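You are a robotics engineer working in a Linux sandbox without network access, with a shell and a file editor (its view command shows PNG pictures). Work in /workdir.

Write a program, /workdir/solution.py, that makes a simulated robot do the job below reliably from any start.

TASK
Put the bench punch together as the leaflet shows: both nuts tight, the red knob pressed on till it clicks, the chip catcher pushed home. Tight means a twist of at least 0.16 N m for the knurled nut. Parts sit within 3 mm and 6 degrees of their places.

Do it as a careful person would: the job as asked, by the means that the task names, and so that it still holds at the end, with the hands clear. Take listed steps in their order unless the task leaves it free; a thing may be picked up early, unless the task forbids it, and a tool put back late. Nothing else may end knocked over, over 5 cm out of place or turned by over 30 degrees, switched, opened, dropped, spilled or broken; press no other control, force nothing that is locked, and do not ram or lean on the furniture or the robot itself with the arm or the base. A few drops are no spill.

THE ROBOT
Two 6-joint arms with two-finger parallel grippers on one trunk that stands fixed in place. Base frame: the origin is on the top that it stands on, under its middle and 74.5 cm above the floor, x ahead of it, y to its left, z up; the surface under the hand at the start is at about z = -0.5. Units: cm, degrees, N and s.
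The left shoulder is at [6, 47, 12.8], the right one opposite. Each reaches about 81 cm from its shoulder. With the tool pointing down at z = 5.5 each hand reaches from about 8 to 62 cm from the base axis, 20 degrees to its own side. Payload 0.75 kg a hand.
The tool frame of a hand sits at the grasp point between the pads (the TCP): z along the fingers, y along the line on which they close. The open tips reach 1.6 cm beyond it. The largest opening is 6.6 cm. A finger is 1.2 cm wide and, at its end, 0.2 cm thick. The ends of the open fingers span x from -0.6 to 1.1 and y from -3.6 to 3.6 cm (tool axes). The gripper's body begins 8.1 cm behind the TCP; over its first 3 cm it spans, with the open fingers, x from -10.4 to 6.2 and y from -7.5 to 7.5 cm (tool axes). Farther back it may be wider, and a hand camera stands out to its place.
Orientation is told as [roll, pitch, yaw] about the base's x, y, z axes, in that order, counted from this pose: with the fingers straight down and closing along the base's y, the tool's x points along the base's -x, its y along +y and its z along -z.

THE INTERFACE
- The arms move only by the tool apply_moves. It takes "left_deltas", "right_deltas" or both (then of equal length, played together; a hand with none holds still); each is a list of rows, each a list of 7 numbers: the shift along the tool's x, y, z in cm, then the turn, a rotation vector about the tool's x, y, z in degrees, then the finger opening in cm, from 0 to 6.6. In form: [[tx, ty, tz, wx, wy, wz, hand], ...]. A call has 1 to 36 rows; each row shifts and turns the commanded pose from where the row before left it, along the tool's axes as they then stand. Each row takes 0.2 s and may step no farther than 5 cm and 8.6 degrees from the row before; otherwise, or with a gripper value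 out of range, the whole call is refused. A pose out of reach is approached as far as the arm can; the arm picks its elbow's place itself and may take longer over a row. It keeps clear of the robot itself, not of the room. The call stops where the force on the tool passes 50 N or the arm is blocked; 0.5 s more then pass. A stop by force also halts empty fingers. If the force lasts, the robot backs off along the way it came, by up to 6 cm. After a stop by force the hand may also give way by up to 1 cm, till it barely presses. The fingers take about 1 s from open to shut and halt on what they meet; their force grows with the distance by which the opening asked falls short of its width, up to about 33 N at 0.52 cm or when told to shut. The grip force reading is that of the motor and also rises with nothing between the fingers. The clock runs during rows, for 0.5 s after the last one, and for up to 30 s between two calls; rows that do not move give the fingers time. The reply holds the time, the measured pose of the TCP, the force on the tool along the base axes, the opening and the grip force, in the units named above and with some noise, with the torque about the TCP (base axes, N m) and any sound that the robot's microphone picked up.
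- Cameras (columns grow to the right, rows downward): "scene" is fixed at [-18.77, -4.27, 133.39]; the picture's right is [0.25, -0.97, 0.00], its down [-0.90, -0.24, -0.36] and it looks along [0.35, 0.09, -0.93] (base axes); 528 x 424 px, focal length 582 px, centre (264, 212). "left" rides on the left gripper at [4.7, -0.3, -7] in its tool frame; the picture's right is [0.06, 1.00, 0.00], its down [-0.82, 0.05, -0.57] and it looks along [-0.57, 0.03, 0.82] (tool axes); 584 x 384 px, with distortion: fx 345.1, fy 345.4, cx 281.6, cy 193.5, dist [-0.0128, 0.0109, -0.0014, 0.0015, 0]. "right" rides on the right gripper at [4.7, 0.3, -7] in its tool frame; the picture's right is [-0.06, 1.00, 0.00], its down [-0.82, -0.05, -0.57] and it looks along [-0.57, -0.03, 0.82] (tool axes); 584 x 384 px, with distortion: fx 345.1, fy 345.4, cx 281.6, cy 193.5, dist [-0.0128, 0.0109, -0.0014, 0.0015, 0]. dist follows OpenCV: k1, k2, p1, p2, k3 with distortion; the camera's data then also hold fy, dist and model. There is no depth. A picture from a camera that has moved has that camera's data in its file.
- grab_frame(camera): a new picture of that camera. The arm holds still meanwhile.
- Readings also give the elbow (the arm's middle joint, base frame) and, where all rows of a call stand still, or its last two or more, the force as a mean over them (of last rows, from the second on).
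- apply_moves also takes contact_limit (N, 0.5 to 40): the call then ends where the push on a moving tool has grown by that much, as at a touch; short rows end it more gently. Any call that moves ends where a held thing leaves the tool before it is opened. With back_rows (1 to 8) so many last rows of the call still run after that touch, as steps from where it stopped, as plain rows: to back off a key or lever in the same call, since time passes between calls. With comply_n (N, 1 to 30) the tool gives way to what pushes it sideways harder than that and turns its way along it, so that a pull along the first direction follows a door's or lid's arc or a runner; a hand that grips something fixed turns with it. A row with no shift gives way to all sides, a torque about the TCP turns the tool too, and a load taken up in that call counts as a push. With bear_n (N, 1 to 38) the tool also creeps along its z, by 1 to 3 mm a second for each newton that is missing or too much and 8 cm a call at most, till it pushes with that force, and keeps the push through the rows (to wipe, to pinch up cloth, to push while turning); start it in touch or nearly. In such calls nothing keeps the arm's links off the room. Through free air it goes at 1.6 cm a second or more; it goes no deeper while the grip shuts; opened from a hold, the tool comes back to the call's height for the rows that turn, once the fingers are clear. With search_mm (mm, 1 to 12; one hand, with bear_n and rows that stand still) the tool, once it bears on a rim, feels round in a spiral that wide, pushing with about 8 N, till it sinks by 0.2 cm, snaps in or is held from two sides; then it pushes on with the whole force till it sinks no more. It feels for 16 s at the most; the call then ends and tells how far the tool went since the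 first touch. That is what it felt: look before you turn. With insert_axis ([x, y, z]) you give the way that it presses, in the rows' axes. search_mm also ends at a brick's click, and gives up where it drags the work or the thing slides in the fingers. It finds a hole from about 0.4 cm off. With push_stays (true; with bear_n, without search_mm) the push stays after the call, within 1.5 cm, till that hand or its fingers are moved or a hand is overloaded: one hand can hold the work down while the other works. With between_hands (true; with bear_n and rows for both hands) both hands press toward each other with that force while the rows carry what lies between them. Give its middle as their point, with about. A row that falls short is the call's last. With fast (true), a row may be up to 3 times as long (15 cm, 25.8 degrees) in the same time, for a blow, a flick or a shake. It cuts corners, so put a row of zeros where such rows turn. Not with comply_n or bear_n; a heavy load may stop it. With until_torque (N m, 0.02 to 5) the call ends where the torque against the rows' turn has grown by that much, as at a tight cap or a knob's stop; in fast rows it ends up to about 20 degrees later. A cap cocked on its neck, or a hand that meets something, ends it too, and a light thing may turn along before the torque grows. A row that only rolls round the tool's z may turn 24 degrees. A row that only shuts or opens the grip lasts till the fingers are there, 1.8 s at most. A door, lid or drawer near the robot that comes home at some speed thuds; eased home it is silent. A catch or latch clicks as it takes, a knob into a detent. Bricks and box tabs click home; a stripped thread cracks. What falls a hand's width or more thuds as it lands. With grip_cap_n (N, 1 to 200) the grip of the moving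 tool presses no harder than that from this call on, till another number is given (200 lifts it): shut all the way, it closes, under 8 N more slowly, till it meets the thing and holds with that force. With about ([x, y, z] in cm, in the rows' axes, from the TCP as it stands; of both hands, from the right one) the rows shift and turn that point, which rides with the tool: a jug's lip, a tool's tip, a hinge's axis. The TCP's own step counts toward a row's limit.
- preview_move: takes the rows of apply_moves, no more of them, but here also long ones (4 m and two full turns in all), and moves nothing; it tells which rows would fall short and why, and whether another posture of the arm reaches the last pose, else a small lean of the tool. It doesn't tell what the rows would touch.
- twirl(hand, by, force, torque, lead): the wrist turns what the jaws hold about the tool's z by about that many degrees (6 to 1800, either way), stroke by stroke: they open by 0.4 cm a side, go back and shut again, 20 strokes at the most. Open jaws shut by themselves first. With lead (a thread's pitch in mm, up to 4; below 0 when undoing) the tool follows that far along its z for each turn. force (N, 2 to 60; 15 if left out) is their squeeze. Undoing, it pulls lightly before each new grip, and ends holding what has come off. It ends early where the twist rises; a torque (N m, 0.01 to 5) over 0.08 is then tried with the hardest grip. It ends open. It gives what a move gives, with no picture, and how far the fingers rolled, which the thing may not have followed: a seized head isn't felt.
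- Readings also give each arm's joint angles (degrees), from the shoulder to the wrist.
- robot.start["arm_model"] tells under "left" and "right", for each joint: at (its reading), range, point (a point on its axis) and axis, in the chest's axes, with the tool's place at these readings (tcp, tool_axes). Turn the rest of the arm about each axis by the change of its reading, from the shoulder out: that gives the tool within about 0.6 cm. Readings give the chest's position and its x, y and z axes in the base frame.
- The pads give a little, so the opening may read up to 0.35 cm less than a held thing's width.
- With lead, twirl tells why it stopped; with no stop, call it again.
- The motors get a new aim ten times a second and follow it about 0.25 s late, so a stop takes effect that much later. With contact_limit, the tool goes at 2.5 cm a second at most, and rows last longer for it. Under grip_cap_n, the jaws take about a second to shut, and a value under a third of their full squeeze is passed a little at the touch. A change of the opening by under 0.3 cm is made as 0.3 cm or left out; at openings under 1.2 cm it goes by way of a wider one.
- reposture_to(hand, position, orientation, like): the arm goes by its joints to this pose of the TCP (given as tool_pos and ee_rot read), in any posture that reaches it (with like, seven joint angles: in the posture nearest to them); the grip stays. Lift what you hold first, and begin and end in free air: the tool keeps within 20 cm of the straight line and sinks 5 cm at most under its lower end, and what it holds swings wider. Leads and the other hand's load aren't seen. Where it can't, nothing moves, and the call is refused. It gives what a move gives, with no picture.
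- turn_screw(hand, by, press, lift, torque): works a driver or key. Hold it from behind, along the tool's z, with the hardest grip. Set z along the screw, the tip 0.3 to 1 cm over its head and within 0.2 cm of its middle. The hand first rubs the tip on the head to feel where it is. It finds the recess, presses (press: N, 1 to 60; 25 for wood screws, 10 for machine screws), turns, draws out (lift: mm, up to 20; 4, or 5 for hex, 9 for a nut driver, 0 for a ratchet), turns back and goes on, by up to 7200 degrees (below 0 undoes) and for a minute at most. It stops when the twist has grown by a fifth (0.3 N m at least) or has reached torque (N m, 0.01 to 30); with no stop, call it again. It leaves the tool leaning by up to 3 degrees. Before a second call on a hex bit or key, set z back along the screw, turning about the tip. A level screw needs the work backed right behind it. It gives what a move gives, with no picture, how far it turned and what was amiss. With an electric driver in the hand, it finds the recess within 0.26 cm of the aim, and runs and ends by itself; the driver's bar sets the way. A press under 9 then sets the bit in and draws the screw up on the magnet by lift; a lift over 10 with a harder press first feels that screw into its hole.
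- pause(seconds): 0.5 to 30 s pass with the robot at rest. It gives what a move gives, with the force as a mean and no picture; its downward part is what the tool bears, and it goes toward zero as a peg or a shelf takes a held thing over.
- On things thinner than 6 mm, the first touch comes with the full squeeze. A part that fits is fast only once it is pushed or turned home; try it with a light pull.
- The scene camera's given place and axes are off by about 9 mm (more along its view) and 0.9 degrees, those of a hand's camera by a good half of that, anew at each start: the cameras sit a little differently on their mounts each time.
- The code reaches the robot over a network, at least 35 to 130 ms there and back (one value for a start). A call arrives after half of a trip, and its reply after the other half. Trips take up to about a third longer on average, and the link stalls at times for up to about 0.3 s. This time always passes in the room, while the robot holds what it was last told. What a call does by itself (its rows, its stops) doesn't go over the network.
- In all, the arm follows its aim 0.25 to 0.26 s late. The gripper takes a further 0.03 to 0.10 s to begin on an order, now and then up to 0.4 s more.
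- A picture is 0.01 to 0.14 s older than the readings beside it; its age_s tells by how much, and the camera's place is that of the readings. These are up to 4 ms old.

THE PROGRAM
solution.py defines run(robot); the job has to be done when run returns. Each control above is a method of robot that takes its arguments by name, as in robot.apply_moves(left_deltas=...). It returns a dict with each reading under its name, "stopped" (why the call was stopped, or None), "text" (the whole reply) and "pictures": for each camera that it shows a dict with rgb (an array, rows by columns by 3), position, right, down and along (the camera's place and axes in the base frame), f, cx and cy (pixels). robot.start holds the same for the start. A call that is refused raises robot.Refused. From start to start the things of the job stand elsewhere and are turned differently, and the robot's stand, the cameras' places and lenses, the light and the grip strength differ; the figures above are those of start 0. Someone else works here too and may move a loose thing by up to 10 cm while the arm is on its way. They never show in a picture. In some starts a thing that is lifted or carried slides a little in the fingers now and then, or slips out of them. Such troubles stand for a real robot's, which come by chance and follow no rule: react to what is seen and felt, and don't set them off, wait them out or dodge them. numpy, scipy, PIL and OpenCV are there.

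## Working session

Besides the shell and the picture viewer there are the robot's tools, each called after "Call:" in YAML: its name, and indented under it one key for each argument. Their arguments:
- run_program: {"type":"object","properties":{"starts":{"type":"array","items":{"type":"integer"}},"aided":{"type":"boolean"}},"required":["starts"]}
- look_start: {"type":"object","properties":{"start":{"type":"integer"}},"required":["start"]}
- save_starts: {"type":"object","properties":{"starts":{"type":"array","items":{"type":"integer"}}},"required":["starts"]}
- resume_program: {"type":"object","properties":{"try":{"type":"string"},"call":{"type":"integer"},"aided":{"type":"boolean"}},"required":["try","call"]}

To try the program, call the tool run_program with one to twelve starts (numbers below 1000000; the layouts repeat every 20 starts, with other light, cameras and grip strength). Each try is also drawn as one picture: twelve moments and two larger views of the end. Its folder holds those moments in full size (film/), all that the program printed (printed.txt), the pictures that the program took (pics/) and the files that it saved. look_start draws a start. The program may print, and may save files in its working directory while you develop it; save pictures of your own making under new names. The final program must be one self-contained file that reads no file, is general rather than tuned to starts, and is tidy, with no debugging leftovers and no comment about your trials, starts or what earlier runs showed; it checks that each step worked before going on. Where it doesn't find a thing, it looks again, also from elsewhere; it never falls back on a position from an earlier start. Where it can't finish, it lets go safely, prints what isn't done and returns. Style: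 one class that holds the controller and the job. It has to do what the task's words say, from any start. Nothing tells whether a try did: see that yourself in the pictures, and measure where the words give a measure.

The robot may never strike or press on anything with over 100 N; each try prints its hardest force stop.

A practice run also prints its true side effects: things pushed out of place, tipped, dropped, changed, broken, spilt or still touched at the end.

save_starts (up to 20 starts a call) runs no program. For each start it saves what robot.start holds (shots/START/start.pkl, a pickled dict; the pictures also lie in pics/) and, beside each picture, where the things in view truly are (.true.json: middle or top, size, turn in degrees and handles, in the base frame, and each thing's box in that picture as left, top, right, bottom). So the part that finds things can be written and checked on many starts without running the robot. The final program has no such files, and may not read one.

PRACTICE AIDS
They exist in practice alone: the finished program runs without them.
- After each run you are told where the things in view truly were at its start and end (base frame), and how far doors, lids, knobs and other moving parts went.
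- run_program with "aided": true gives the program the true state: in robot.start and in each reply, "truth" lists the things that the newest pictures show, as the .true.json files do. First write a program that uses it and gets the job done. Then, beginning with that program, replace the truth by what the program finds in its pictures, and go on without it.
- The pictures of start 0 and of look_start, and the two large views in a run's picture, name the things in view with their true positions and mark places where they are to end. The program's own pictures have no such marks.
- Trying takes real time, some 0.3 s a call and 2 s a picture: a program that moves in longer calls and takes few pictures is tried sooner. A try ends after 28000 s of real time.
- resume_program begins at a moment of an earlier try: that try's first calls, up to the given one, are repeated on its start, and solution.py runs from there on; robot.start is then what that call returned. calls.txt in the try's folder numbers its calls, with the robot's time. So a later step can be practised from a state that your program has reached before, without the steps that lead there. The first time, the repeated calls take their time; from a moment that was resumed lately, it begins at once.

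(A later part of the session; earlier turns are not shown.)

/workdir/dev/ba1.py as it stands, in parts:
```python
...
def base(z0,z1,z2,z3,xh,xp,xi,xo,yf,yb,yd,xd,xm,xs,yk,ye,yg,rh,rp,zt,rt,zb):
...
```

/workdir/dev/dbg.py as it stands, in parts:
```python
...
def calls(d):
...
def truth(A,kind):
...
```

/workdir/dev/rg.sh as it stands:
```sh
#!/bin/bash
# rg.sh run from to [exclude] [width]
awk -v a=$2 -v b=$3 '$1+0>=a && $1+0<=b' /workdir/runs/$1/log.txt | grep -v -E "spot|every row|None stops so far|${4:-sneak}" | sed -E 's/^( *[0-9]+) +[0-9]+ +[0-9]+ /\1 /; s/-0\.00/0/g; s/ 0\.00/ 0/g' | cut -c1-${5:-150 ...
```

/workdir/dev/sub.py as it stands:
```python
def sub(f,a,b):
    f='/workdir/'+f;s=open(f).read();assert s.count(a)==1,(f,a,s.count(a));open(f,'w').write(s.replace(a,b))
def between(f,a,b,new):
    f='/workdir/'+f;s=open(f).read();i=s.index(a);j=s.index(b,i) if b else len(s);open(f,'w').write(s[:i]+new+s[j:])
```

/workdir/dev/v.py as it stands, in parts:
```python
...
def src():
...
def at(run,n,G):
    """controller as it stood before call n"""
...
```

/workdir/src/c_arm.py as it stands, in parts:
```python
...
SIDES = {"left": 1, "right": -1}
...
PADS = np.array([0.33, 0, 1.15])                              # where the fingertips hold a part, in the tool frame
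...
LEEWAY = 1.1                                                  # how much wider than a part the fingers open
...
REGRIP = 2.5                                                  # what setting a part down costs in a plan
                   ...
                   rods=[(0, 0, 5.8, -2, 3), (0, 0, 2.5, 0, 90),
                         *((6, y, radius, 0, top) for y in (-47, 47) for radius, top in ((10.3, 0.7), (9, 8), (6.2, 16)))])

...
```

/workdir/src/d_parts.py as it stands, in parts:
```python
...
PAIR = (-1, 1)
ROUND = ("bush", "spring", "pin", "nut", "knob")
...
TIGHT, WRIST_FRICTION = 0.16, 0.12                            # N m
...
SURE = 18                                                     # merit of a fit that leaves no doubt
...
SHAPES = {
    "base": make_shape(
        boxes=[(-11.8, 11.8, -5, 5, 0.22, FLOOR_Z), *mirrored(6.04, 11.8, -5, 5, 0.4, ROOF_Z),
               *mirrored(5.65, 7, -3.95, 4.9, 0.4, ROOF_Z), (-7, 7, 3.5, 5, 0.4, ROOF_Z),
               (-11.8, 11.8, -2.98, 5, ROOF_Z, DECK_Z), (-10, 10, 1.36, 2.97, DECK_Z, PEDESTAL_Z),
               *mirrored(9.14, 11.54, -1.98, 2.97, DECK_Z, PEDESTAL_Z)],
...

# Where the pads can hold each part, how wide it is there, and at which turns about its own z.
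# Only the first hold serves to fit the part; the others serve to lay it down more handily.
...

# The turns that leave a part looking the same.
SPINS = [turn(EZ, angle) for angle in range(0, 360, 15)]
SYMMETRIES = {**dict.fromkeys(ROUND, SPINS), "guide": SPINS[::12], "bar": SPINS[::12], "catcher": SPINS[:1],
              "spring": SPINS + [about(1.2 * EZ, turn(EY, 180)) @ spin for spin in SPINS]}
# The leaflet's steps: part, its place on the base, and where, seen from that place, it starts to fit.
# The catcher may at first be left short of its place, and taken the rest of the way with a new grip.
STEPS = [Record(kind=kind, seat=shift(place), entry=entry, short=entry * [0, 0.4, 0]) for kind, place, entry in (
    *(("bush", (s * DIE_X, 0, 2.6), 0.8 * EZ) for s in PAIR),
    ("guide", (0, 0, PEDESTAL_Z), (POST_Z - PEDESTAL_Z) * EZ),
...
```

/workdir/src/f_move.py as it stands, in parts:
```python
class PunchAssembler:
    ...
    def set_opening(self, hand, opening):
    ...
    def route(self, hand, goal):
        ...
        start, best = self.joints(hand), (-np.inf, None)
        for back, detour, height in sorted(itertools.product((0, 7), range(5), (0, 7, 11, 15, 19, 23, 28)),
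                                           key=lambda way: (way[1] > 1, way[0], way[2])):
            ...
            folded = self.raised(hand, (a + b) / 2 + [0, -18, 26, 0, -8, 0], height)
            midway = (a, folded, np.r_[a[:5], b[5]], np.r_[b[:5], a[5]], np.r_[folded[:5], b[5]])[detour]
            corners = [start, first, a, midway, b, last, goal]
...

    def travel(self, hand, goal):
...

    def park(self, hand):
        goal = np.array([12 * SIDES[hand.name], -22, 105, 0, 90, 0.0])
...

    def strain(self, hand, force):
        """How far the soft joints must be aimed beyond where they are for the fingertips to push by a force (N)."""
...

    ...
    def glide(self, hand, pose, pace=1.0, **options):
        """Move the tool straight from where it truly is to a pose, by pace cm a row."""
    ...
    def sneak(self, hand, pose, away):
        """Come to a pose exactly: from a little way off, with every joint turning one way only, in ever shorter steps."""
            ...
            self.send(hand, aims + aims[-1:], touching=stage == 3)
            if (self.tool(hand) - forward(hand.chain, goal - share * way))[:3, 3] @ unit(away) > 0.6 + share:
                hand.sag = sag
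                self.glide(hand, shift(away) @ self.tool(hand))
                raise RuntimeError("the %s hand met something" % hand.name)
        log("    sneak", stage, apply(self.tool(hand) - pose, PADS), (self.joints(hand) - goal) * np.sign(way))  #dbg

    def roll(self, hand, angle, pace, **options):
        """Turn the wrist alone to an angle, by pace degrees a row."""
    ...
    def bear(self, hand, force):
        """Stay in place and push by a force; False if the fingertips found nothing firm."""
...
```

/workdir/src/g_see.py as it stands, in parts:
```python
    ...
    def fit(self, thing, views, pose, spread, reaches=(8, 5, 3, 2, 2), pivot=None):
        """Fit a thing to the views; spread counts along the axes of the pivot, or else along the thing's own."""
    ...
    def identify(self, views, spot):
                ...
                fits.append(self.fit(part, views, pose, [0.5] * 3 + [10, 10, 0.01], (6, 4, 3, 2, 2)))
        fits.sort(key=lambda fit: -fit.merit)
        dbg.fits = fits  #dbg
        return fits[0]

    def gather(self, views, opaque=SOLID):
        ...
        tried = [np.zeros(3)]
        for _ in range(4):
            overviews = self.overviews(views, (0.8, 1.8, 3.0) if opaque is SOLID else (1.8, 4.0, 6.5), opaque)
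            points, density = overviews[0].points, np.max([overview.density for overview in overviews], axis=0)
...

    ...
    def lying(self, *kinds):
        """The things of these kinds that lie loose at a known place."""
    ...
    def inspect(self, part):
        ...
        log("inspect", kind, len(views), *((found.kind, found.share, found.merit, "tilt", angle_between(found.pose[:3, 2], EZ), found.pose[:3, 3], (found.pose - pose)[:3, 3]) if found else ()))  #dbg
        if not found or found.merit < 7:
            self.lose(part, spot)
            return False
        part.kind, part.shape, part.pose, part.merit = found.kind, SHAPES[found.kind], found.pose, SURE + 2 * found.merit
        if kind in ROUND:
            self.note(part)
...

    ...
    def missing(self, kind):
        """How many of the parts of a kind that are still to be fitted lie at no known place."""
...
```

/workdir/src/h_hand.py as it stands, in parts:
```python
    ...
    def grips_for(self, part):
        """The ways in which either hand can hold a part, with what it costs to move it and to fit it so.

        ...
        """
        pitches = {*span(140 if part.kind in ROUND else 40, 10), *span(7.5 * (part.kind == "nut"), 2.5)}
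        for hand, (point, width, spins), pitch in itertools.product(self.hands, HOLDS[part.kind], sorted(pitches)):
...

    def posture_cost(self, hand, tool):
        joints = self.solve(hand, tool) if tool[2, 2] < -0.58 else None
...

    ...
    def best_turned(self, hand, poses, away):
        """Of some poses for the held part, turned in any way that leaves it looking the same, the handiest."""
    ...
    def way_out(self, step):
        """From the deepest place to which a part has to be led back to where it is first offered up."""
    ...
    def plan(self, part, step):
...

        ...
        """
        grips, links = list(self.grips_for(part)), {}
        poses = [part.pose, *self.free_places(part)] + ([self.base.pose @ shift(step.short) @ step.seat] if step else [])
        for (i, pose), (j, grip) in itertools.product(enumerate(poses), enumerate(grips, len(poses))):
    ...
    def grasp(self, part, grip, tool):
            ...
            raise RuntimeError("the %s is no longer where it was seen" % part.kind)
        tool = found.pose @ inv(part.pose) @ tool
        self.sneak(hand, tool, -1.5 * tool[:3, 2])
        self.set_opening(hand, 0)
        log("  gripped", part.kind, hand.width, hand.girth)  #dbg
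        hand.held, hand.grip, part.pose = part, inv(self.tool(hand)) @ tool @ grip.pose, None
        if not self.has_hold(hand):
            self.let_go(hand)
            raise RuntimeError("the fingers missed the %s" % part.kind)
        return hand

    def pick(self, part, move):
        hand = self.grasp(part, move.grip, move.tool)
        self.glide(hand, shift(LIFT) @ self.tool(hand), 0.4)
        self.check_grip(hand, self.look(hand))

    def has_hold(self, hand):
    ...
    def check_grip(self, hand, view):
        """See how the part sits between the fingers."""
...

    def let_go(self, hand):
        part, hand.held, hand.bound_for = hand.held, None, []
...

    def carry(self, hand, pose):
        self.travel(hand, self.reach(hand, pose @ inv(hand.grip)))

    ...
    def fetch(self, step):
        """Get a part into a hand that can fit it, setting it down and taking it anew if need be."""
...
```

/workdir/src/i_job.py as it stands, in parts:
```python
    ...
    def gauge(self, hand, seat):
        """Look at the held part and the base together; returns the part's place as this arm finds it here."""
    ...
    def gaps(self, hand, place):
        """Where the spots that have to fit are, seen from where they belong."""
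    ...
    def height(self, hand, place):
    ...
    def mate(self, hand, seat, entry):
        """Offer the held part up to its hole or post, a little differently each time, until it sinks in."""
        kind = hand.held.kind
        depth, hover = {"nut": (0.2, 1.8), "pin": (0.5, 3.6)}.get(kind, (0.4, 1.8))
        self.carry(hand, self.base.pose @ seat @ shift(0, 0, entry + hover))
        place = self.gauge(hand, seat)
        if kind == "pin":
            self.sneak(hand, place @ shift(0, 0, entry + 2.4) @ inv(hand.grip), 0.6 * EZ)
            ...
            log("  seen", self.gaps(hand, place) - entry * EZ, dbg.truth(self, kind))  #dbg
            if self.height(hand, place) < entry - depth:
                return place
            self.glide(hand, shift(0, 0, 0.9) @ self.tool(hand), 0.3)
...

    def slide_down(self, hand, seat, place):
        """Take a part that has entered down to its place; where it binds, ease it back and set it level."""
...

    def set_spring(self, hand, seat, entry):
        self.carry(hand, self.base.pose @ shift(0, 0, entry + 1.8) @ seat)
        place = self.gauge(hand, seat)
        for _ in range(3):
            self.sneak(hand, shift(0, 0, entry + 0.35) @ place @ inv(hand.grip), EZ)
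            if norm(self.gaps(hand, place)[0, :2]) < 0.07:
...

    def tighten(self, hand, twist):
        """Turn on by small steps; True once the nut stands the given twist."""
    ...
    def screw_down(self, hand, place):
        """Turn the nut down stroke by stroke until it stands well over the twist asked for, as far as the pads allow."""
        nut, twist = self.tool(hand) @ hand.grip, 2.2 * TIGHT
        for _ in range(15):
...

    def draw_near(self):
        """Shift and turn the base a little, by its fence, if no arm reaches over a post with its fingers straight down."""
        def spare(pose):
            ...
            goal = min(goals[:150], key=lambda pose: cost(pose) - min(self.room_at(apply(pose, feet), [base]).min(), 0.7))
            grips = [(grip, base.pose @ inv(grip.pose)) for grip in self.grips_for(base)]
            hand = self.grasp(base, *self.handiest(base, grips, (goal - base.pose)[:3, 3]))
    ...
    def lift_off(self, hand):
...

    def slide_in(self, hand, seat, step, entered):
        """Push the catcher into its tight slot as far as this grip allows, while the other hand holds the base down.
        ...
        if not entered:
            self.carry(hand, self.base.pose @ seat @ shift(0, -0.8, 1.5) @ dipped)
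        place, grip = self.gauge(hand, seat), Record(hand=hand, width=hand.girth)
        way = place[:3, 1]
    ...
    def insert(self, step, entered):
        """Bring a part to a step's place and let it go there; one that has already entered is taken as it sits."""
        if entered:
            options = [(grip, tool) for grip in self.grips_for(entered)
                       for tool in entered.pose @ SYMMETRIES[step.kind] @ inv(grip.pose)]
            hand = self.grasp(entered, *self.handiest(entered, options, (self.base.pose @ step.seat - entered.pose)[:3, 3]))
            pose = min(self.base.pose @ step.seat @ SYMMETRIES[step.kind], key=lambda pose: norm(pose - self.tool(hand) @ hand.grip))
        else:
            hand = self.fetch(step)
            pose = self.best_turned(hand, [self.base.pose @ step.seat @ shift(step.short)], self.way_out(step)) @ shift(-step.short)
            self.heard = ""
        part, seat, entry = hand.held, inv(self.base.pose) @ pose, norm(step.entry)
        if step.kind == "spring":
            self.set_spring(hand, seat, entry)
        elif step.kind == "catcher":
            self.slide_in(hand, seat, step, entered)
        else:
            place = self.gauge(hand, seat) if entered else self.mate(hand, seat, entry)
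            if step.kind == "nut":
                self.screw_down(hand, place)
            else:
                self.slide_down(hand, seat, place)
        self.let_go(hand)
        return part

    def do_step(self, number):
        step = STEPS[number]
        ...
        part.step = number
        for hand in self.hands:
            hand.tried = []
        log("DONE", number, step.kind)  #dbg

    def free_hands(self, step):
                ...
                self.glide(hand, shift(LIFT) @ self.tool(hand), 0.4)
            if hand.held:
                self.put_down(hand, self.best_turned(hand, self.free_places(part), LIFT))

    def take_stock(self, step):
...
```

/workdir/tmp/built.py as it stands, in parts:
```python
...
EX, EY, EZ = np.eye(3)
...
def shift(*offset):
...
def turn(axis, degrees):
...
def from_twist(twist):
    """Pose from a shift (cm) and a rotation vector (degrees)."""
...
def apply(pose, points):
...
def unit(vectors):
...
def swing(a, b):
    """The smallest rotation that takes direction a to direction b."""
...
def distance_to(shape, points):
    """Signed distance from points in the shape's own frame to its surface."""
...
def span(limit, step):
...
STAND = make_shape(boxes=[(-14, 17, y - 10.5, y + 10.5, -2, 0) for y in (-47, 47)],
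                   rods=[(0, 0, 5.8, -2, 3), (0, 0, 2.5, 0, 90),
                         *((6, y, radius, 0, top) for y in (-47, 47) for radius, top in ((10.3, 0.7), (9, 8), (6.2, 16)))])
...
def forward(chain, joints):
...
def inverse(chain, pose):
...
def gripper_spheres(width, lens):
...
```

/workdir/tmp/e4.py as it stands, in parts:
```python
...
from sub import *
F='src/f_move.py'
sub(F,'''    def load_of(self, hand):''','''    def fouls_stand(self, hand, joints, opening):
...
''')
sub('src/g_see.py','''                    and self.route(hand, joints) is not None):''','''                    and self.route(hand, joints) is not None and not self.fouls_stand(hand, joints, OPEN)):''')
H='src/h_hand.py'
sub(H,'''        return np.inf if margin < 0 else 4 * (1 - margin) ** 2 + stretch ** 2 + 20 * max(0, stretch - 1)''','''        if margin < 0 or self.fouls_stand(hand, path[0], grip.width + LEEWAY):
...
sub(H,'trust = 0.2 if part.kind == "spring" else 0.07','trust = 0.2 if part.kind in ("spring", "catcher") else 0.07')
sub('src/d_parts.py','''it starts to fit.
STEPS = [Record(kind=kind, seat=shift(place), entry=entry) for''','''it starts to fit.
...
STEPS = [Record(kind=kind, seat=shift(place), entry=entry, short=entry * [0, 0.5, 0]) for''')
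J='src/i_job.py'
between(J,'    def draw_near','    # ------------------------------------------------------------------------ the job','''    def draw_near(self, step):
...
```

```bash
cd /workdir && dev/rg.sh 030_start0 674 730; echo; dev/rg.sh 030_start7 1485 1530; python3 dev/t_j.py 030_start7 1492 1500
```

```text
 674   base 0.71 622.25 True [-0.03 -0.05 0.02 0.08 -0.20 0.08]
 674   trace 17:0.1 17:0.1 16:0.1 16:0.1 17:0.1
 674 confirm nut 0.89 16.58 0.09 [0.05 0.03 0.07 -0.23 0 0] TRUE [-10.23 -0.04 11.40]t0 y-123 base [-0.32 0.14 0.01]
 674 DONE 8 nut
 679 inspect nut 2 nut 0.83 15.46 tilt 49.50 [32.17 -12.10 0.21] [-0.02 0 -0.07]
 685 plan nut 5.17 r29:2.4 r20:2.1 l0:1.8 l0:0.1 [12.65 5.39]
 687   before grip 0.99 82.84 [0.04 -0.02 0.01 0 0 0]
 692   gripped nut 2.42 2.64
 694   in hand nut 0.96 66.00 True [-0.02 0 0.02 -0.12 1.69 -0.02]
 698   in hand nut 0.99 70.00 True [0.01 0 0.16 -0.16 0.37 -0.03]
 708 inspect nut 2 nut 0.96 18.84 tilt 0.55 [12.93 6.10 -0.63] [-0.09 0.04 -0.11]
 711 plan nut 1.25 r0:1.8 r0:0.7 [20.85 5.30]
 711 TROUBLE 9 no clear way for the right arm
 713   base 0.85 662.59 True [0.04 0.08 0.01 0.24 0.26 -0.14]
 717 inspect nut 2 nut 0.93 17.61 tilt 0.80 [12.94 6.08 -0.58] [0.01 -0.02 0.05]
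 717 plan nut 1.13 r0:1.7 r0:0.7 [20.82 5.25]
 719   before grip 0.78 97.83 [0.02 0 0.01 -0.02 -0.02 0]
 724   gripped nut 2.57 2.64
 726   in hand nut 0.95 79.64 True [-0.04 -0.08 0.05 -0.30 -0.25 0.05]
 728   in hand nut 0.96 80.93 True [-0.01 0 0.01 -0.16 -0.03 0]
 728   base 0.68 63.47 True [0.02 -0.03 0.01 0.12 -0.01 0.27]

1487 inspect catcher 2 catcher 0.64 50.84 tilt 1.96 [20.30 38.01 0.02] [0 0.06 -0.05]
1489 plan catcher 4.36 l1:1.5 l0:1.5 l19:1.7 l19:1.0 [9.00 17.25]
1491   before grip 0.57 114.50 [-0.02 -0.02 0 -0.04 0 -0.25]
1496 TROUBLE 11 the left hand met something
1498   base 0.74 570.71 True [0.03 -0.01 0.13 -0.39 -0.22 0.05]
1502 inspect catcher 2 catcher 0.71 56.53 tilt 0.06 [20.26 37.94 0] [-0.04 -0.07 -0.02]
1504 plan catcher 5.49 l9:2.5 l9:1.5 l19:1.7 l19:1.0 [9.00 17.06]
1506   before grip 0.71 116.38 [0.02 0.06 0.01 -0.03 0.14 -0.60]
1511   gripped catcher 2.32 2.36
1513   in hand catcher 0.62 49.65 True [0.03 -0.02 -0.10 -0.18 0.57 0.02]
1515   in hand catcher 0.73 59.19 True [0.03 0.01 0.01 0.19 -0.27 -0.02]
1523 inspect catcher 2 catcher 0.70 72.77 tilt 0.45 [8.86 13.92 -0.55] [-0.04 -0.02 -0.06]
1523 plan catcher 1.51 l19:1.8 l19:1.0 [27.59 11.66]
1525   before grip 0.62 120.74 [0.02 -0.01 0 -0.02 -0.14 -0.62]
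1530   gripped catcher 2.32 2.36
1492 4 q [-34.90 -29.01 155.56 3.15 55.69 -1.78] lag [-0.72 0.20 0.31 -0.78 0.09] sag [-0.46 0.54 -0.14] play [-0.27 0.75 0.40] z 3.13 
1493 6 q [-34.39 -28.41 156.50 3.48 53.37 -2.37] lag [-0.55 0.21 0.41 -0.65 -0.22] sag [-0.45 -0.55 -0.09] play [0.27 0.75 0.40] z 2.57 
1494 6 q [-34.41 -28.31 156.58 3.49 53.19 -2.31] lag [-0.52 1.51 1.23 -0.56 -2.55] sag [-0.82 -0.54 0.01] play [0.27 0.75 0.40] z 2.51 
1495 6 q [-34.41 -28.31 156.58 3.49 53.19 -2.31] lag [-0.52 3.74 2.59 -0.34 -6.35] sag [-0.79 0.76 0.83] play [0.27 0.75 0.40] z 2.51 
1496 3 q [-34.35 -32.92 152.19 3.46 62.81 -2.14] lag [-0.33 1.66 1.94 -0.60 -4.72] sag [-0.46 0.54 -0.14] play [0.22 -0.75 -0.40] z 5.61 
1497 21 q [-68.31 12.27 90.61 23.64 74.90 53.15] lag [-0.21 0.12 1.55 0.04 -2.90] sag [-0.55 2.41 2.34] play [-0.27 0.75 -0.40] z 14.52 
1499 16 q [-13.38 -17.34 125.84 7.41 78.62 118.07] lag [0.81 0.18 3.05 -0.63 -3.59] sag [0.06 -0.63 1.95] play [0.27 -0.75 0.40] z 12.94 
```

```bash
cd /workdir/dev && python3 - <<'E'
import dbg,collections,re,glob
C=dbg.calls('/workdir/runs/030_start7')
for c in C:
    if c['n'] in (1488,1489,1493,1494,1495,1496,1497):
        print(c['n'],c['name'],[l for l in c['reply']['text'].split('\n') if l.strip() and not l.startswith(('left_','right_','chest','time'))],[k for k in c['reply'] if not k.startswith(('left','right'))])
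K=collections.Counter()
for r in glob.glob('/workdir/runs/030*')+glob.glob('/workdir/runs/029*'):
  try: C=dbg.calls(r)
  except Exception: continue
  for c in C[1:]:
    for l in c['reply']['text'].split('\n'):
        if l.strip() and not l.startswith(('left_','right_','chest','time')) and c['name']!='grab_frame': K[c['name'],re.sub(r'[-\d.]+','#',l)[:330]]+=1
for k,v in K.most_common(25): print(v,k)
E
```

```text
1488 preview_move ['every row is in reach'] ['stopped', 'text', 'every row is in reach', 'truth', 'pictures']
1489 preview_move ['every row is in reach'] ['stopped', 'text', 'every row is in reach', 'truth', 'pictures']
1493 apply_moves ["left joints allow a turn about the tool's z of: [0.0, 0.0]"] ['stopped', 'text', 'time', 'chest position', 'chest axes', 'truth', 'pictures']
1494 apply_moves ["left joints allow a turn about the tool's z of: [0.0, 0.0]"] ['stopped', 'text', 'time', 'chest position', 'chest axes', 'truth', 'pictures']
1495 apply_moves ["left joints allow a turn about the tool's z of: [0.0, 0.0]"] ['stopped', 'text', 'time', 'chest position', 'chest axes', 'truth', 'pictures']
1496 apply_moves ["left joints allow a turn about the tool's z of: [30.0, -50.0]"] ['stopped', 'text', 'time', 'chest position', 'chest axes', 'truth', 'pictures']
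1497 apply_moves ["left joints allow a turn about the tool's z of: [120.0, -220.0]"] ['stopped', 'text', 'time', 'chest position', 'chest axes', 'truth', 'pictures']
1924 ('apply_moves', "right joints allow a turn about the tool's z of: [#, #]")
1139 ('apply_moves', "left joints allow a turn about the tool's z of: [#, #]")
463 ('preview_move', 'every row is in reach')
45 ('preview_move', "right hand would fall short: row #, #, # (row #: the arm would meet the robot's body; short by # cm and # degrees; another posture of the arm reaches the last pose)")
20 ('apply_moves', 'stops so far: #')
10 ('preview_move', "right hand would fall short: row #, # (row #: the arm would meet the robot's body; short by # cm and # degrees; another posture of the arm reaches the last pose)")
9 ('preview_move', "right hand would fall short: row #, #, #, # (row #: the arm would meet the robot's body; short by # cm and # degrees; another posture of the arm reaches the last pose)")
4 ('apply_moves', 'stopped in row # (left hand): the torque grew by the amount asked; the commanded pose is now the measured one')
4 ('apply_moves', 'stopped in row # (right hand): the torque grew by the amount asked; the commanded pose is now the measured one')
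3 ('preview_move', "right hand would fall short: row #, # (row #: the arm would meet the robot's body; short by # cm and # degrees; no clear posture reaches the last pose from here; it does with the tool turned by [#, #, #] degrees about the base axes)")
2 ('apply_moves', 'heard: snap')
2 ('apply_moves', 'stopped in row # (left hand): the arm was blocked; the commanded pose is now the measured one')
2 ('preview_move', 'right hand would fall short: row #, # (row #: the arm would meet the other arm; short by # cm and # degrees; another posture of the arm reaches the last pose)')
2 ('preview_move', 'right hand would fall short: row # (row #: the arm would meet the other arm; short by # cm and # degrees; another posture of the arm reaches the last pose)')
1 ('preview_move', "right hand would fall short: row #, #, # (row #: the arm would meet the robot's body; short by # cm and # degrees; no clear posture reaches the last pose from here; it does with the tool turned by [#, #, #] degrees about the base axes)")
1 ('preview_move', "right hand would fall short: row # (row #: the arm would meet the robot's body; short by # cm and # degrees; another posture of the arm reaches the last pose)")
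```

```bash
cd /workdir/dev && python3 - <<'E'
from v import *
G=src();globals().update(G)
A,c,C=at('030_start7',1495,G)
h=A.hands[0];j=A.joints(h)
print(h.chain.limits,h.offsets,h.chain.crook,A.tool(h)[:3,3])
ce,ra=A.arm_spheres(h,j,gripper_spheres(3.5,inv(h.mount)[:3,3]));d=distance_to(STAND,ce)-ra;print(d.min(),ce[d.argmin()],d.argmin(),len(d))
for n in (1488,1489):
    A2,c,_=at('030_start7',n,G);k=list(c['kw'])[0];hh=A2.hands[k.startswith('right')];p=forward(hh.chain,hh.aim)
    for r in c['kw'][k]: p=p@from_twist(r[:6])
    print(k,p[:3,3],inverse(hh.chain,p)+hh.offsets)
A,c,C=at('030_start0',712,G)
print([A.joints(h) for h in A.hands],[A.tool(h)[:3,3] for h in A.hands])
for n in (709,710,711):
    A2,c,_=at('030_start0',n,G);k=list(c['kw'])[0];hh=A2.hands[k.startswith('right')];p=forward(hh.chain,hh.aim)
    for r in c['kw'][k]: p=p@from_twist(r[:6])
    print(k,p[:3,3],inverse(hh.chain,p)+hh.offsets,c['reply']['text'][:100])
h=A.hands[1];print(h.tried,h.width,h.opening)
goal=A.reach(h,forward(h.chain,h.tried[-1])@shift(0,0,-3))
for w in (h.width,3.74):
    r=A.clearances(h,[goal],w)[0];print(w,r.min(),r.argmin())
E
```

```text
[[-175.  175.]
 [-104.   70.]
 [   2.  178.]
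 [-175.  175.]
 [-105.  126.]
 [-175.  175.]] [ 1.631  0.007  0.357 -3.317  0.323  0.605] 11.222018403205674 [17.555 39.613  3.336]
1.5018965083027866 [13.162 41.547 11.544] 72 87
left_deltas [17.948 39.968  2.116] [-32.799 -26.121 159.032   0.344  49.029  -1.806]
left_deltas [10.546 -9.002  1.255] [-84.884  49.403  53.672   0.     76.925   5.116]
[array([ 13.767, -23.886, 105.886,  -1.178,  91.351, -89.499]), array([  86.864,   14.923,  119.599, -108.651,   17.444,  -22.855])] [array([30.667, 52.626, 27.008]), array([14.369,  2.412,  7.252])]
right_deltas [12.561  6.15   0.994] [ 82.686  43.9    64.208  -0.371  72.318 -37.204] every row is in reach
right_deltas [12.561  6.15   0.994] [ 82.686  43.9    64.208  -0.371  72.318 -82.204] every row is in reach
right_deltas [12.561  6.15   0.994] [ 82.686  43.9    64.208  -0.371  72.318 -97.204] every row is in reach
[array([ 59.72 ,  43.618,  68.157, -13.318,  94.695, 152.538]), array([ 82.686,  43.9  ,  63.508,  -0.371,  73.018, -52.204])] 6.6 6.6
6.6 1.1171407530969981 46
3.74 1.7483143592912311 46
```

```bash
cd /workdir/dev && python3 - <<'E'
import dbg,collections,re,glob,numpy as np
C=dbg.calls('/workdir/runs/030_start7')
for c in C:
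    if 1490<=c['n']<=1497 and c['name']=='apply_moves': print(c['n'],c['reply']['left_wrist_force'],c['reply']['left_tool_pos'],c['reply']['left_ee_rot'])
S=[];Z=[]
for r in sorted(glob.glob('/workdir/runs/0[123]*')):
  try: C=dbg.calls(r)
  except Exception: continue
  for c in C[1:]:
    t=c['reply']['text']
    m=re.search(r"\(row \d+: ([^;]*); short by ([\d.]+) cm and ([\d.]+) deg",t)
    if m: S.append((float(m[2]),float(m[3]),m[1][-14:]))
    if '[0.0, 0.0]' in t and 'allow' in t and re.search(r"z of: \[0.0, 0.0\]",t): Z.append((r[14:],c['n']))
    if c['name']=='apply_moves' and 'reach' in t: print(r[14:],c['n'],[l for l in t.split('\n') if 'reach' in l][0][:250])
print(sorted(S)[:14]);print(Z)
E
```

```text
1490 [2.8, -3.5, 0.8] [18.56, 39.86, 5.79] [3.0, -0.2, -33.5]
1492 [1.8, 0.7, 3.6] [18.0, 39.73, 4.11] [2.6, 2.2, -34.9]
1493 [-0.9, -0.9, 1.9] [18.18, 39.84, 3.56] [2.8, 1.4, -34.1]
1494 [0.8, -1.4, 2.9] [18.17, 39.84, 3.5] [2.8, 1.4, -34.2]
1495 [0.6, -1.5, 4.2] [18.17, 39.84, 3.5] [2.8, 1.4, -34.2]
1496 [-0.3, -0.6, -3.5] [18.3, 39.89, 6.61] [3.1, 2.0, -33.8]
1497 [-3.3, 7.5, -2.4] [28.93, 10.29, 15.77] [15.1, 17.6, -124.9]
011_start28 81 right hand out of reach, approached as far as the arm can: row 6 (row 6: the arm would meet the robot's body; short by 0.4 cm and 1.0 degrees)
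011_start30 92 right hand out of reach, approached as far as the arm can: row 12 (row 12: the arm would meet the robot's body; short by 0.4 cm and 6.0 degrees)
011_start31 69 right hand out of reach, approached as far as the arm can: row 26 (row 26: the arm would meet the robot's body; short by 0.6 cm and 0.0 degrees)
014_start35 573 left hand out of reach, approached as far as the arm can: row 4 (row 4: the arm would meet the robot's body; short by 3.2 cm and 2.0 degrees)
025_start27 72 left hand out of reach, approached as far as the arm can: row 1 (row 1: the arm would meet the robot's body; short by 0.3 cm and 1.0 degrees)
025_start27 83 left hand out of reach, approached as far as the arm can: row 3 (row 3: the arm would meet the robot's body; short by 0.4 cm and 0.0 degrees)
025_start27 84 left hand out of reach, approached as far as the arm can: row 1 (row 1: the arm would meet the robot's body; short by 0.5 cm and 1.0 degrees)
025_start27 85 left hand out of reach, approached as far as the arm can: row 1 (row 1: the arm would meet the robot's body; short by 0.6 cm and 1.0 degrees)
028_start2 160 right hand out of reach, approached as far as the arm can: row 3 (row 3: the arm would meet the other arm; short by 0.5 cm and 1.0 degrees)
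028_start2 161 left hand out of reach, approached as far as the arm can: row 3 (row 3: the arm would meet the other arm; short by 0.4 cm and 1.0 degrees)
028_start2 165 left hand out of reach, approached as far as the arm can: row 1 (row 1: the arm would meet the other arm; short by 0.7 cm and 1.0 degrees)
028_start2 167 left hand out of reach, approached as far as the arm can: row 2 (row 2: the arm would meet the other arm; short by 1.0 cm and 1.0 degrees)
028_start23 186 left hand out of reach, approached as far as the arm can: row 4 (row 4: the arm would meet the other arm; short by 0.6 cm and 1.0 degrees)
[(0.1, 3.0, "e robot's body"), (0.1, 3.0, "e robot's body"), (0.2, 6.0, "e robot's body"), (0.3, 1.0, "e robot's body"), (0.3, 2.0, "e robot's body"), (0.3, 2.0, "e robot's body"), (0.3, 3.0, "e robot's body"), (0.3, 8.0, "e robot's body"), (0.3, 11.0, "e robot's body"), (0.4, 0.0, "e robot's body"), (0.4, 1.0, ' the other arm'), (0.4, 1.0, "e robot's body"), (0.4, 2.0, "e robot's body"), (0.4, 6.0, "e robot's body")]
[('030_start7', 1493), ('030_start7', 1494), ('030_start7', 1495)]
```

```bash
cd /workdir/dev && python3 - <<'E'
import dbg,collections,re,glob,numpy as np
S=[]
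for r in sorted(glob.glob('/workdir/runs/0[123]*')):
  try: C=dbg.calls(r)
  except Exception: continue
  for c in C[1:]:
    for h in('left','right'):
        j=c['reply'].get(h+'_joint angles')
        if j and h+'_deltas' in c['kw']: S.append((j[3],j[1],j[5],r[14:],c['n']))
for s in sorted(S)[::-1][:22]: print(s)
C=dbg.calls('/workdir/runs/030_start7')
import pickle
for c in C:
    if c['n'] in range(1486,1560,4): print(c['n'],np.round(pickle.loads(c['state'])['hands'][0]['sag'],1),c['reply'].get('left_joint angles'))
E
```

```text
(162.5, -29.7, 29.0, '013_start27', 92)
(162.3, -26.6, 27.8, '030_start7', 109)
(161.8, -18.5, 14.8, '026_start29', 124)
(161.8, -18.8, 15.2, '026_start29', 125)
(161.8, -29.3, 25.6, '026_start29', 126)
(161.6, -19.6, 15.7, '026_start29', 123)
(160.0, -33.0, 23.0, '011_start24', 88)
(158.4, -35.1, 34.2, '030_start9', 110)
(158.0, -32.3, 32.8, '011_start21', 93)
(157.2, -24.0, 43.6, '014_start35', 573)
(157.2, -32.9, 33.9, '011_start29', 95)
(156.8, -31.1, 54.8, '025_start27', 72)
(156.8, -31.1, 54.8, '025_start27', 71)
(156.8, -31.1, 54.8, '025_start27', 70)
(156.8, -31.9, 54.7, '025_start27', 85)
(156.8, -31.9, 54.7, '025_start27', 84)
(156.8, -31.9, 54.7, '025_start27', 83)
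(156.6, -28.2, 53.1, '030_start7', 1495)
(156.6, -28.2, 53.1, '030_start7', 1494)
(156.4, -28.3, 53.3, '030_start7', 1493)
(156.3, -31.5, 36.0, '011_start25', 73)
(155.9, -29.4, 49.5, '011_start30', 90)
1486 [ 0.1  0.3 -0.5 -0.8  0.   0.4] [50.2, -9.1, 0.0, 122.0, -0.5, 76.7, 135.7]
1490 [ 0.3 -0.7 -0.3 -0.8  0.1  0.3] [33.8, -33.0, 0.0, 154.1, -3.5, 58.9, 2.1]
1494 [-0.8 -0.5  0.  -0.8 -0.1 -0.1] [34.4, -28.2, 0.0, 156.6, -3.5, 53.1, 2.3]
1498 [ 0.1 -0.6  1.9 -0.1 -3.  -1.3] None
1502 [-0.1  0.2  2.  -0.1 -3.4 -1.5] None
1506 [-0.4  3.   2.1 -0.5 -4.8 -0.2] None
1510 [-0.   3.1  1.7 -0.6 -5.5 -0.4] [34.0, -17.9, 0.0, 153.4, -3.2, 54.4, 2.0]
1514 [-0.2  2.9  1.9 -0.5 -4.7 -0.7] [86.1, 8.8, 0.0, 121.9, -4.2, 60.0, -4.0]
1518 [-0.2  1.1  0.4 -0.6 -3.5 -0.4] [86.6, 10.6, 0.0, 121.8, -4.5, 56.7, -3.6]
1522 [-0.5  1.6  1.6  0.6 -3.6 -2.5] [59.2, 6.4, 0.0, 109.6, 7.7, 83.1, -69.4]
1526 [-0.6  2.2  1.1 -0.6 -5.1 -0.2] [84.0, -9.6, 0.0, 143.9, 2.4, 25.3, -11.4]
1530 [-0.3  2.4  0.5 -0.9 -4.7 -0.5] [84.1, -5.0, 0.0, 144.3, 3.3, 20.9, -12.6]
1534 [ 0.   1.1  1.1 -2.  -3.7  1.7] None
1538 [ 0.   1.1  1.1 -2.  -3.7  1.7] [53.6, 7.0, 0.0, 121.6, 6.5, 39.6, -34.7]
1542 [ 0.   1.1  1.1 -2.  -3.7  1.7] [53.6, 7.0, 0.0, 121.6, 6.5, 39.6, -34.7]
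1546 [-0.1  1.   1.  -1.5 -3.6  0.7] [53.4, 7.1, 0.0, 121.1, 7.7, 40.1, -36.7]
1550 [-0.1  1.1  1.1 -1.6 -3.8  0.9] [55.4, 12.0, 0.0, 117.4, 7.0, 38.6, -34.2]
1554 [-0.1  1.1  1.1 -1.6 -3.8  0.9] [54.4, 11.8, 0.0, 119.9, 12.3, 34.1, -39.6]
1558 [-0.1  1.1  1.1 -1.6 -3.8  0.9] [54.8, 11.8, 0.0, 119.9, 12.3, 33.2, -39.4]
```

```bash
cd /workdir && cp -r src tmp/src_030 && cat > tmp/e.py <<'E'
import sys;sys.path.insert(0,'/workdir/dev')
from sub import *
# F
sub('src/c_arm.py','((10.3, 0.7), (9, 8), (6.2, 16))','((10.3, 0.7), (9, 8), (7.8, 16))')
sub('src/f_move.py','''@ unit(away) > 0.6 + share:
                hand.sag = sag
                self.glide(hand, shift(away) @ self.tool(hand))
                raise''','''@ unit(away) > 0.8 + share:
                hand.sag = sag
                self.glide(hand, shift(away) @ self.tool(hand), touching=True)
                hand.aim = hand.read + hand.play + sag
                raise''')
# C
sub('src/f_move.py','''itertools.product((0, 7), range(5), (0, 7, 11, 15, 19, 23, 28))''','''itertools.product((0, 7), range(6), (0, 7, 11, 15, 19, 23, 28))''')
sub('src/f_move.py','''np.r_[folded[:5], b[5]])[detour]''','''np.r_[folded[:5], b[5]],
                      self.parked(hand))[detour]''')
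between('src/f_move.py','    def park(self, hand):','    def strain','''    def parked(self, hand):
        return np.array([12 * SIDES[hand.name], -22, 105, 0, 90, np.clip(self.joints(hand)[5], -90, 90)])

    def park(self, *hands):
        for hand in hands:
            if np.abs(self.joints(hand) - self.parked(hand))[:3].max() > 5:
                self.travel(hand, self.parked(hand))

''')
sub('src/i_job.py','''                for hand in self.hands:
                    self.park(hand)
''','''                self.park(*self.hands)
''')
# holds
between('src/d_parts.py','# Where the pads can hold','# The turns that leave','''# Where the pads can hold each part, how wide it is there, how it is turned between them, and how far it may pitch.
# Only the first hold serves to fit the part; the others serve to lay it down more handily.
ACROSS, ALONG = [turn(EZ, 0), turn(EZ, 180)], [turn(EZ, 90), turn(EZ, 270)]
ENDWISE = [spin @ turn(EX, 90) for spin in ACROSS]
HOLDS = {
    "base": [((0, 2.165, 4.15), 1.61, ACROSS, 40)],
    "bush": [((0, 0, z), 2.18, ACROSS[:1], 140) for z in (1.32, 0.95)] + [((0, 0.1, 0.85), 1.7, ENDWISE, 0)],
    "guide": [((x, 0, 0.7), 3.58, ACROSS[:1], 40) for x in (0, -2.2, 2.2)],
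    "spring": [((0, 0, 1.3), 1.64, ACROSS[:1], 140), ((0, 0.1, 1.2), 2.4, ENDWISE, 0)],
    "pin": [((0, 0, z), 1.69, ACROSS[:1], 140) for z in (4.15, 3.8)] + [((0, 0.3, 2.35), 4.7, ENDWISE, 0)],
    "bar": [((x, 0, 0.6), 3.98, ACROSS[:1], 40) for x in (0, -2.6, 2.6)],
    "nut": [((0, 0, z), 2.64, ACROSS[:1], 140) for z in (0.85, 0.55)] + [((0, 0.1, 0.7), 1.4, ENDWISE, 0)],
    "knob": [((0, 0, z), 4.36, ACROSS[:1], 140) for z in (1.6, 1.4)],
    "catcher": [((0, -3.6, 0.95), 2.36, ALONG, 40), ((0, 4.33, 1.0), 0.2, ACROSS, 40),
                *(((s * 5.31, 0.8, 1.0), 0.2, ALONG, 40) for s in PAIR)],
}

''')
sub('src/d_parts.py','''# The catcher may at first be left short of its place, and taken the rest of the way with a new grip.
STEPS = [Record(kind=kind, seat=shift(place), entry=entry, short=entry * [0, 0.4, 0]) for kind, place, entry in (
''','''# A part may be let go short of its place: it drops the rest of the way, or the catcher gets a new grip.
STEPS = [Record(kind=kind, seat=shift(place), entry=entry, short=unit(entry) * [0, 2.8, 0.2]) for kind, place, entry in (
''')
between('src/h_hand.py','        pitches = {*span(140','    def posture_cost','''        for hand, (point, width, spins, slant) in itertools.product(self.hands, HOLDS[part.kind]):
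            spheres = gripper_spheres(width + LEEWAY, inv(hand.mount)[:3, 3])
            usual = point == HOLDS[part.kind][0][0]
            handling = REGRIP / 2 + 0.6 * (not usual) + 2 * (spins is ENDWISE) + norm(hand.chain.shoulder - part.pose[:3, 3]) / 200
            for spin, pitch in itertools.product(spins, sorted({*span(slant, 10), *span(7.5 * (part.kind == "nut" and usual), 2.5)})):
                twirls = part.kind == "nut" and usual and abs(pitch) <= 10
                fitting = twirls * (pitch / 2) ** 2 if usual and (twirls or part.kind != "nut") else np.inf
                pose = shift(PADS * [not twirls, 1, 1]) @ turn(EY, 180 + pitch) @ spin @ inv(shift(point))
                if (distance_to(part.shape, apply(inv(pose), spheres[:, :3])) - spheres[:, 3]).min() > 0.2:
                    crowding = (part.kind == "catcher") * ((0.5 - pose[2, 1]) ** 2 * 25 + 1.5 * (pose[0, 1] > 0))
                    yield Record(hand=hand, pose=pose, width=width, handling=handling, fitting=fitting + crowding)

''')
# E
sub('src/h_hand.py','''        grips, links = list(self.grips_for(part)), {}
''','''        self.park(*self.hands)
        grips, links = list(self.grips_for(part)), {}
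''')
# D
between('src/h_hand.py','''        tool = found.pose @ inv(part.pose) @ tool
''','    def pick(','''        tool = found.pose @ inv(part.pose) @ tool
        part.pose = tool @ grip.pose
        self.sneak(hand, tool, -1.5 * tool[:3, 2])
        self.clasp(hand, part)
        return hand

    def clasp(self, hand, part):
        self.set_opening(hand, 0)
        log("  gripped", part.kind, hand.width, hand.girth)  #dbg
        hand.held, hand.grip, part.pose = part, inv(self.tool(hand)) @ part.pose, None
        if not self.has_hold(hand):
            self.let_go(hand)
            raise RuntimeError("the fingers missed the %s" % part.kind)

''')
between('src/h_hand.py','    def let_go(','    def carry(','''    def release(self, hand, leeway):
        part, hand.held, hand.bound_for = hand.held, None, []
        part.pose = self.tool(hand) @ hand.grip
        self.set_opening(hand, hand.girth + leeway)

    def let_go(self, hand):
        self.release(hand, LEEWAY)
        self.glide(hand, self.tool(hand) @ shift(0, 0, -3), 0.5)

''')
between('src/i_job.py','    def set_spring(','    def tighten(','')
between('src/i_job.py','        nut, twist = self.tool(hand) @ hand.grip, 2.2 * TIGHT','    def draw_near','''        twist = 2.2 * TIGHT
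        for _ in range(15):
            pose = self.tool(hand) @ hand.grip
            self.bear(hand, -5 * EZ)
            stuck = not self.roll(hand, 160, 9, until_torque=0.12)
            tight = stuck and self.tighten(hand, twist)
            self.bear(hand, 0 * EZ)
            hand.grip = inv(self.tool(hand)) @ pose
            self.check_grip(hand, self.look(hand))
            log("  stroke", self.gaps(hand, place), dbg.truth(self, "nut"))  #dbg
            if tight and self.height(hand, place) < 0.45:
                return
            twist = max(twist - 0.3 * TIGHT * stuck, 1.3 * TIGHT)
            self.wind_back(hand, hand.held)
        raise RuntimeError("the nut did not come tight")

    def wind_back(self, hand, nut):
        """Open, turn the wrist back, and take the nut anew with the wrist's axis along the post."""
        self.release(hand, 1.6)
        self.roll(hand, -168, 23)
        for tolerance in (0.15, 0.2, 0.25):
            upright = swing(self.tool(hand)[:3, 2], -EZ) @ self.tool(hand)
            error = apply(upright, PADS * [0.1, 1, 1]) - apply(nut.pose, 0.9 * EZ)
            log("  back", error, self.tool(hand)[:3, 2] @ self.reply[hand.name + "_moment"])  #dbg
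            if norm(error * [1, 1, 0.5]) < tolerance:
                break
            self.sneak(hand, shift(-error) @ upright, 0.6 * EZ)
        self.clasp(hand, nut)

''')
# A, B
sub('src/i_job.py','''depth, hover = {"nut": (0.2, 1.8), "pin": (0.5, 3.6)}.get(kind, (0.4, 1.8))''','''depth, hover = {"spring": (0.2, 1.8), "nut": (0.2, 1.8), "pin": (0.5, 3.6)}.get(kind, (0.4, 1.8))''')
sub('src/i_job.py','''            if self.height(hand, place) < entry - depth:
                return place''','''            if self.height(hand, place) < entry - depth and (kind != "spring" or norm(self.gaps(hand, place)[0, :2]) < 0.22):
                return place''')
between('src/i_job.py','''            pose = min(self.base.pose @ step.seat @ SYMMETRIES''','    def do_step','''            pose = min(self.base.pose @ step.seat @ SYMMETRIES[step.kind], key=lambda pose: norm(pose - self.tool(hand) @ hand.grip))
        else:
            hand, self.heard = self.fetch(step), ""
            short = self.base.pose @ shift(step.short) @ inv(self.base.pose)
            pose = inv(short) @ self.best_turned(hand, [short @ self.base.pose @ step.seat], self.way_out(step))
        part, hand.grip = hand.held, hand.grip @ inv(pose) @ self.base.pose @ step.seat
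        if step.kind == "catcher":
            self.slide_in(hand, step, entered)
        else:
            place = self.gauge(hand, step.seat) if entered else self.mate(hand, step.seat, norm(step.entry))
            if step.kind == "nut":
                self.screw_down(hand, place)
            else:
                self.slide_down(hand, step.seat, place)
        self.let_go(hand)
        return part

''')
sub('src/i_job.py','def slide_in(self, hand, seat, step, entered)','def slide_in(self, hand, step, entered)')
sub('src/i_job.py','self.base.pose @ seat @ shift(0, -0.8, 1.5) @ dipped','self.base.pose @ step.seat @ shift(0, -0.8, 1.5) @ dipped')
sub('src/i_job.py','place, grip = self.gauge(hand, seat), Record','place, grip = self.gauge(hand, step.seat), Record')
sub('src/i_job.py','''            place = self.gauge(hand, seat)
        self.lift_off(helper)''','''            place = self.gauge(hand, step.seat)
        self.lift_off(helper)''')
E
python3 tmp/e.py; for r in 0 1 7 9; do grep -h -B12 -E "TROUBLE [34] " runs/030_start$r/log.txt | grep -E "down|confirm|in hand|sneak" | cut -c16-170 | head -14; done
```

```text
   in hand spring 0.60 45.75 True [0.02 -0.01 -0.12 -1.08 1.01 0.16]
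     sneak 3 [-0.16 -0.06 -0.15] [0.13 -0.09 0.39 -0.08 0.07 -0.06]
     sneak 3 [-0.10 0.12 -0.10] [0.17 0.06 0.12 -0.09 0.34 0.09]
     sneak 3 [-0.15 0.05 0.09] [0.15 -0.23 0.28 -0.02 0.21 0.04]
   down [0.31 0.07 0.60]
 confirm spring 0.56 7.26 0.65 [-0.22 -0.36 0.39 2.45 -5.70 0.09] TRUE [-4.35 -0.59 7.40]t20 y-140 base [-0.15 0.23 0.01]
 confirm spring 0.55 10.02 0.70 [-0.20 -0.27 0.43 7.99 -7.13 -0.30] TRUE [-4.35 -0.60 7.40]t20 y-140 base [-0.15 0.23 0.01]
   in hand spring 0.39 32.89 True [-0.03 0.03 -0.00 -0.65 -1.83 0.04]
     sneak 3 [0.08 -0.01 -0.05] [0.11 -0.04 0.19 0.55 0.25 0.33]
     sneak 3 [-0.10 -0.00 -0.09] [0.10 0.09 0.01 0.04 -0.08 0.40]
     sneak 3 [0.00 0.04 0.07] [-0.07 -0.05 -0.03 -0.23 0.06 -0.23]
   down [0.38 0.05 0.52]
 confirm spring 0.55 6.18 0.61 [-0.07 -0.54 0.11 2.48 1.83 0.22] TRUE [-3.92 -0.13 7.20]t0 y-132 [3.95 -0.88 7.40]t20 y157 base [-0.16 0.26 0.01]
 confirm spring 0.57 9.02 0.71 [-0.03 -0.47 -0.29 8.19 -2.18 -0.03] TRUE [-3.92 -0.13 7.20]t0 y-132 [3.95 -0.87 7.40]t20 y157 base [-0.16 0.23 0.01]
   in hand spring 0.67 55.32 False [-0.52 -0.14 0.08 -0.45 -22.04 -0.02]
   in hand spring 0.67 39.67 True [-0.06 0.01 0.02 0.20 -2.38 0.03]
     sneak 3 [-0.06 -0.06 -0.08] [0.03 -0.08 0.30 -0.05 0.11 0.12]
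     sneak 3 [-0.04 -0.04 -0.12] [0.02 0.06 0.13 -0.06 0.05 0.18]
   down [0.04 -0.02 0.45]
 confirm spring 0.25 -5.87 0.70 [-0.34 0.30 -0.02 -8.18 -8.30 0.35] TRUE [-4.02 0.18 7.20]t0 y-37 [1.57 1.09 6.80]t90 y-106 base [-0.19 -0.06 0.11]
 confirm spring 0.22 -11.04 0.70 [-0.34 0.31 -0.03 -7.37 -8.65 0.41] TRUE [-4.02 0.16 7.20]t0 y-37 [1.57 1.09 6.80]t90 y-106 base [-0.20 -0.04 0.11]
   in hand spring 0.74 46.59 True [0.01 -0.00 -0.04 0.44 -0.38 0.00]
     sneak 3 [0.03 -0.09 -0.09] [-0.14 -0.00 0.18 -0.16 0.04 -0.49]
     sneak 3 [-0.01 -0.14 -0.01] [-0.01 0.00 0.02 0.14 -0.31 0.32]
     sneak 3 [-0.05 0.05 -0.06] [0.06 0.34 -0.46 -0.07 -0.45 -0.26]
   down [0.28 0.10 0.69]
 confirm spring 0.63 9.46 0.62 [0.13 -0.42 -0.09 6.79 5.93 0.30] TRUE [-4.00 -0.14 7.20]t180 y46 [4.35 -0.80 7.40]t20 y165 base [0.24 0.33 0.11]
 confirm spring 0.55 9.52 0.60 [0.09 -0.40 -0.08 7.12 6.43 0.33] TRUE [-4.00 -0.13 7.20]t180 y46 [4.35 -0.81 7.40]t20 y165 base [0.26 0.32 0.11]
```

```bash
cd /workdir && cat > tmp/e.py <<'E'
import sys;sys.path.insert(0,'/workdir/dev')
from sub import *
sub('src/d_parts.py','[0, 2.8, 0.2]','[0, 2.8, 0.3]')
between('src/i_job.py','''        if entered:
            options = [(grip, tool)''','''        if step.kind == "catcher":
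            self.slide_in''','''        goal = self.base.pose @ shift(step.short) @ step.seat
        if entered:
            self.park(*self.hands)
            options = [(grip, tool) for grip in self.grips_for(entered)
                       for tool in entered.pose @ SYMMETRIES[step.kind] @ inv(grip.pose)]
            hand = self.grasp(entered, *self.handiest(entered, options, (self.base.pose @ step.seat - entered.pose)[:3, 3]))
            turned = min(goal @ SYMMETRIES[step.kind], key=lambda pose: norm(pose - self.tool(hand) @ hand.grip))
        else:
            hand, self.heard = self.fetch(step), ""
            turned = self.best_turned(hand, [goal], self.way_out(step))
        part, hand.grip = hand.held, hand.grip @ inv(turned) @ goal
''')
sub('src/i_job.py','''            if hand.held:
                self.put_down(''','''            if hand.held:
                hand.girth = hand.girth if self.has_hold(hand) else hand.width + 0.1
                self.put_down(''')
sub('src/i_job.py','''        for _ in range(3):
            if spare(base.pose) > 1.8:''','''        for _ in range(4):
            if spare(base.pose) > 1.8:''')
sub('src/i_job.py','''            grips = [(grip, base.pose @ inv(grip.pose)) for grip''','''            if any(self.set_aside(part) for part in self.lying(*ROUND)
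                   if distance_to(base.shape, apply(inv(goal) @ part.pose, part.shape.points)).min() < 1.2):
                continue
            grips = [(grip, base.pose @ inv(grip.pose)) for grip''')
sub('src/g_see.py','''        fits.sort(key=lambda fit: -fit.merit)
''','''        fits.sort(key=lambda fit: 3 * (self.missing(fit.kind) <= 0) - fit.merit)
''')
sub('src/g_see.py','''        if not found or found.merit < 7:''','''        if not found or found.merit < 5:''')
sub('src/g_see.py','''        part.kind, part.shape, part.pose, part.merit = found.kind, SHAPES[found.kind], found.pose, SURE + 2 * found.merit
''','''        part.kind, part.shape, part.pose = found.kind, SHAPES[found.kind], found.pose
        part.merit = SURE * (found.merit > 11) + 1.6 * found.merit
''')
E
python3 tmp/e.py; cat dev/t_plan.py; grep -h inspect runs/030_start*/log.txt | awk '{print $5,$7,$9}' | sort | awk '{printf "%s>%s:%d ", $1,$2,$3}'
```

```text
from v import *
import dbg,time
G=src();globals().update(G)
for k in map(int,sys.argv[1:]):
    A,V,C=replay('011_start%d'%k,G);dbg.restore(A,pickle.load(open(f'/workdir/tmp/all{k}.pkl','rb')))
    for t in A.all_of(*ROUND):
        t.step=None
        if t.kind=='knob' and t.merit<27: A.forget(t)
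    for h in A.hands: h.read=np.array([12*SIDES[h.name],-22,105,0,90,0.]);h.tried=[]
    print('start',k)
    for n,step in enumerate(STEPS):
        L=A.lying(step.kind)
        if not L: continue
        part=min(L,key=lambda t:-t.pose[2,2]);m=A.plan(part,step)
        if m is None: print('   NONE',step.kind,part.pose[:3,3],angle_between(part.pose[:3,2],EZ))
        part.step=n;part.pose=A.base.pose@step.seat
bar>bar:104 bar>bar:62 bar>bar:78 bush>bush:0 bush>bush:14 bush>bush:14 bush>bush:14 bush>bush:15 bush>bush:15 bush>bush:15 bush>bush:15 bush>bush:15 bush>bush:16 bush>bush:16 bush>bush:16 bush>bush:16 bush>bush:17 catcher>catcher:50 catcher>catcher:56 catcher>catcher:61 catcher>catcher:72 guide>guide:84 guide>guide:84 guide>guide:88 guide>guide:92 knob>knob:16 knob>knob:16 nut>nut:11 nut>nut:11 nut>nut:11 nut>nut:13 nut>nut:14 nut>nut:14 nut>nut:15 nut>nut:15 nut>nut:15 nut>nut:15 nut>nut:15 nut>nut:15 nut>nut:16 nut>nut:16 nut>nut:16 nut>nut:16 nut>nut:16 nut>nut:16 nut>nut:17 nut>nut:17 nut>nut:18 nut>nut:18 nut>spring:1 pin>:0 pin>bush:5 pin>pin:12 pin>pin:15 pin>pin:19 pin>pin:21 pin>pin:21 pin>pin:22 pin>pin:23 pin>pin:23 pin>pin:7 pin>spring:14 spring>bush:16 spring>bush:2 spring>spring:11 spring>spring:11 spring>spring:12 spring>spring:12 spring>spring:13 spring>spring:13 spring>spring:14 spring>spring:14 spring>spring:15 spring>spring:15 spring>spring:15 spring>spring:17 spring>spring:17 
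```

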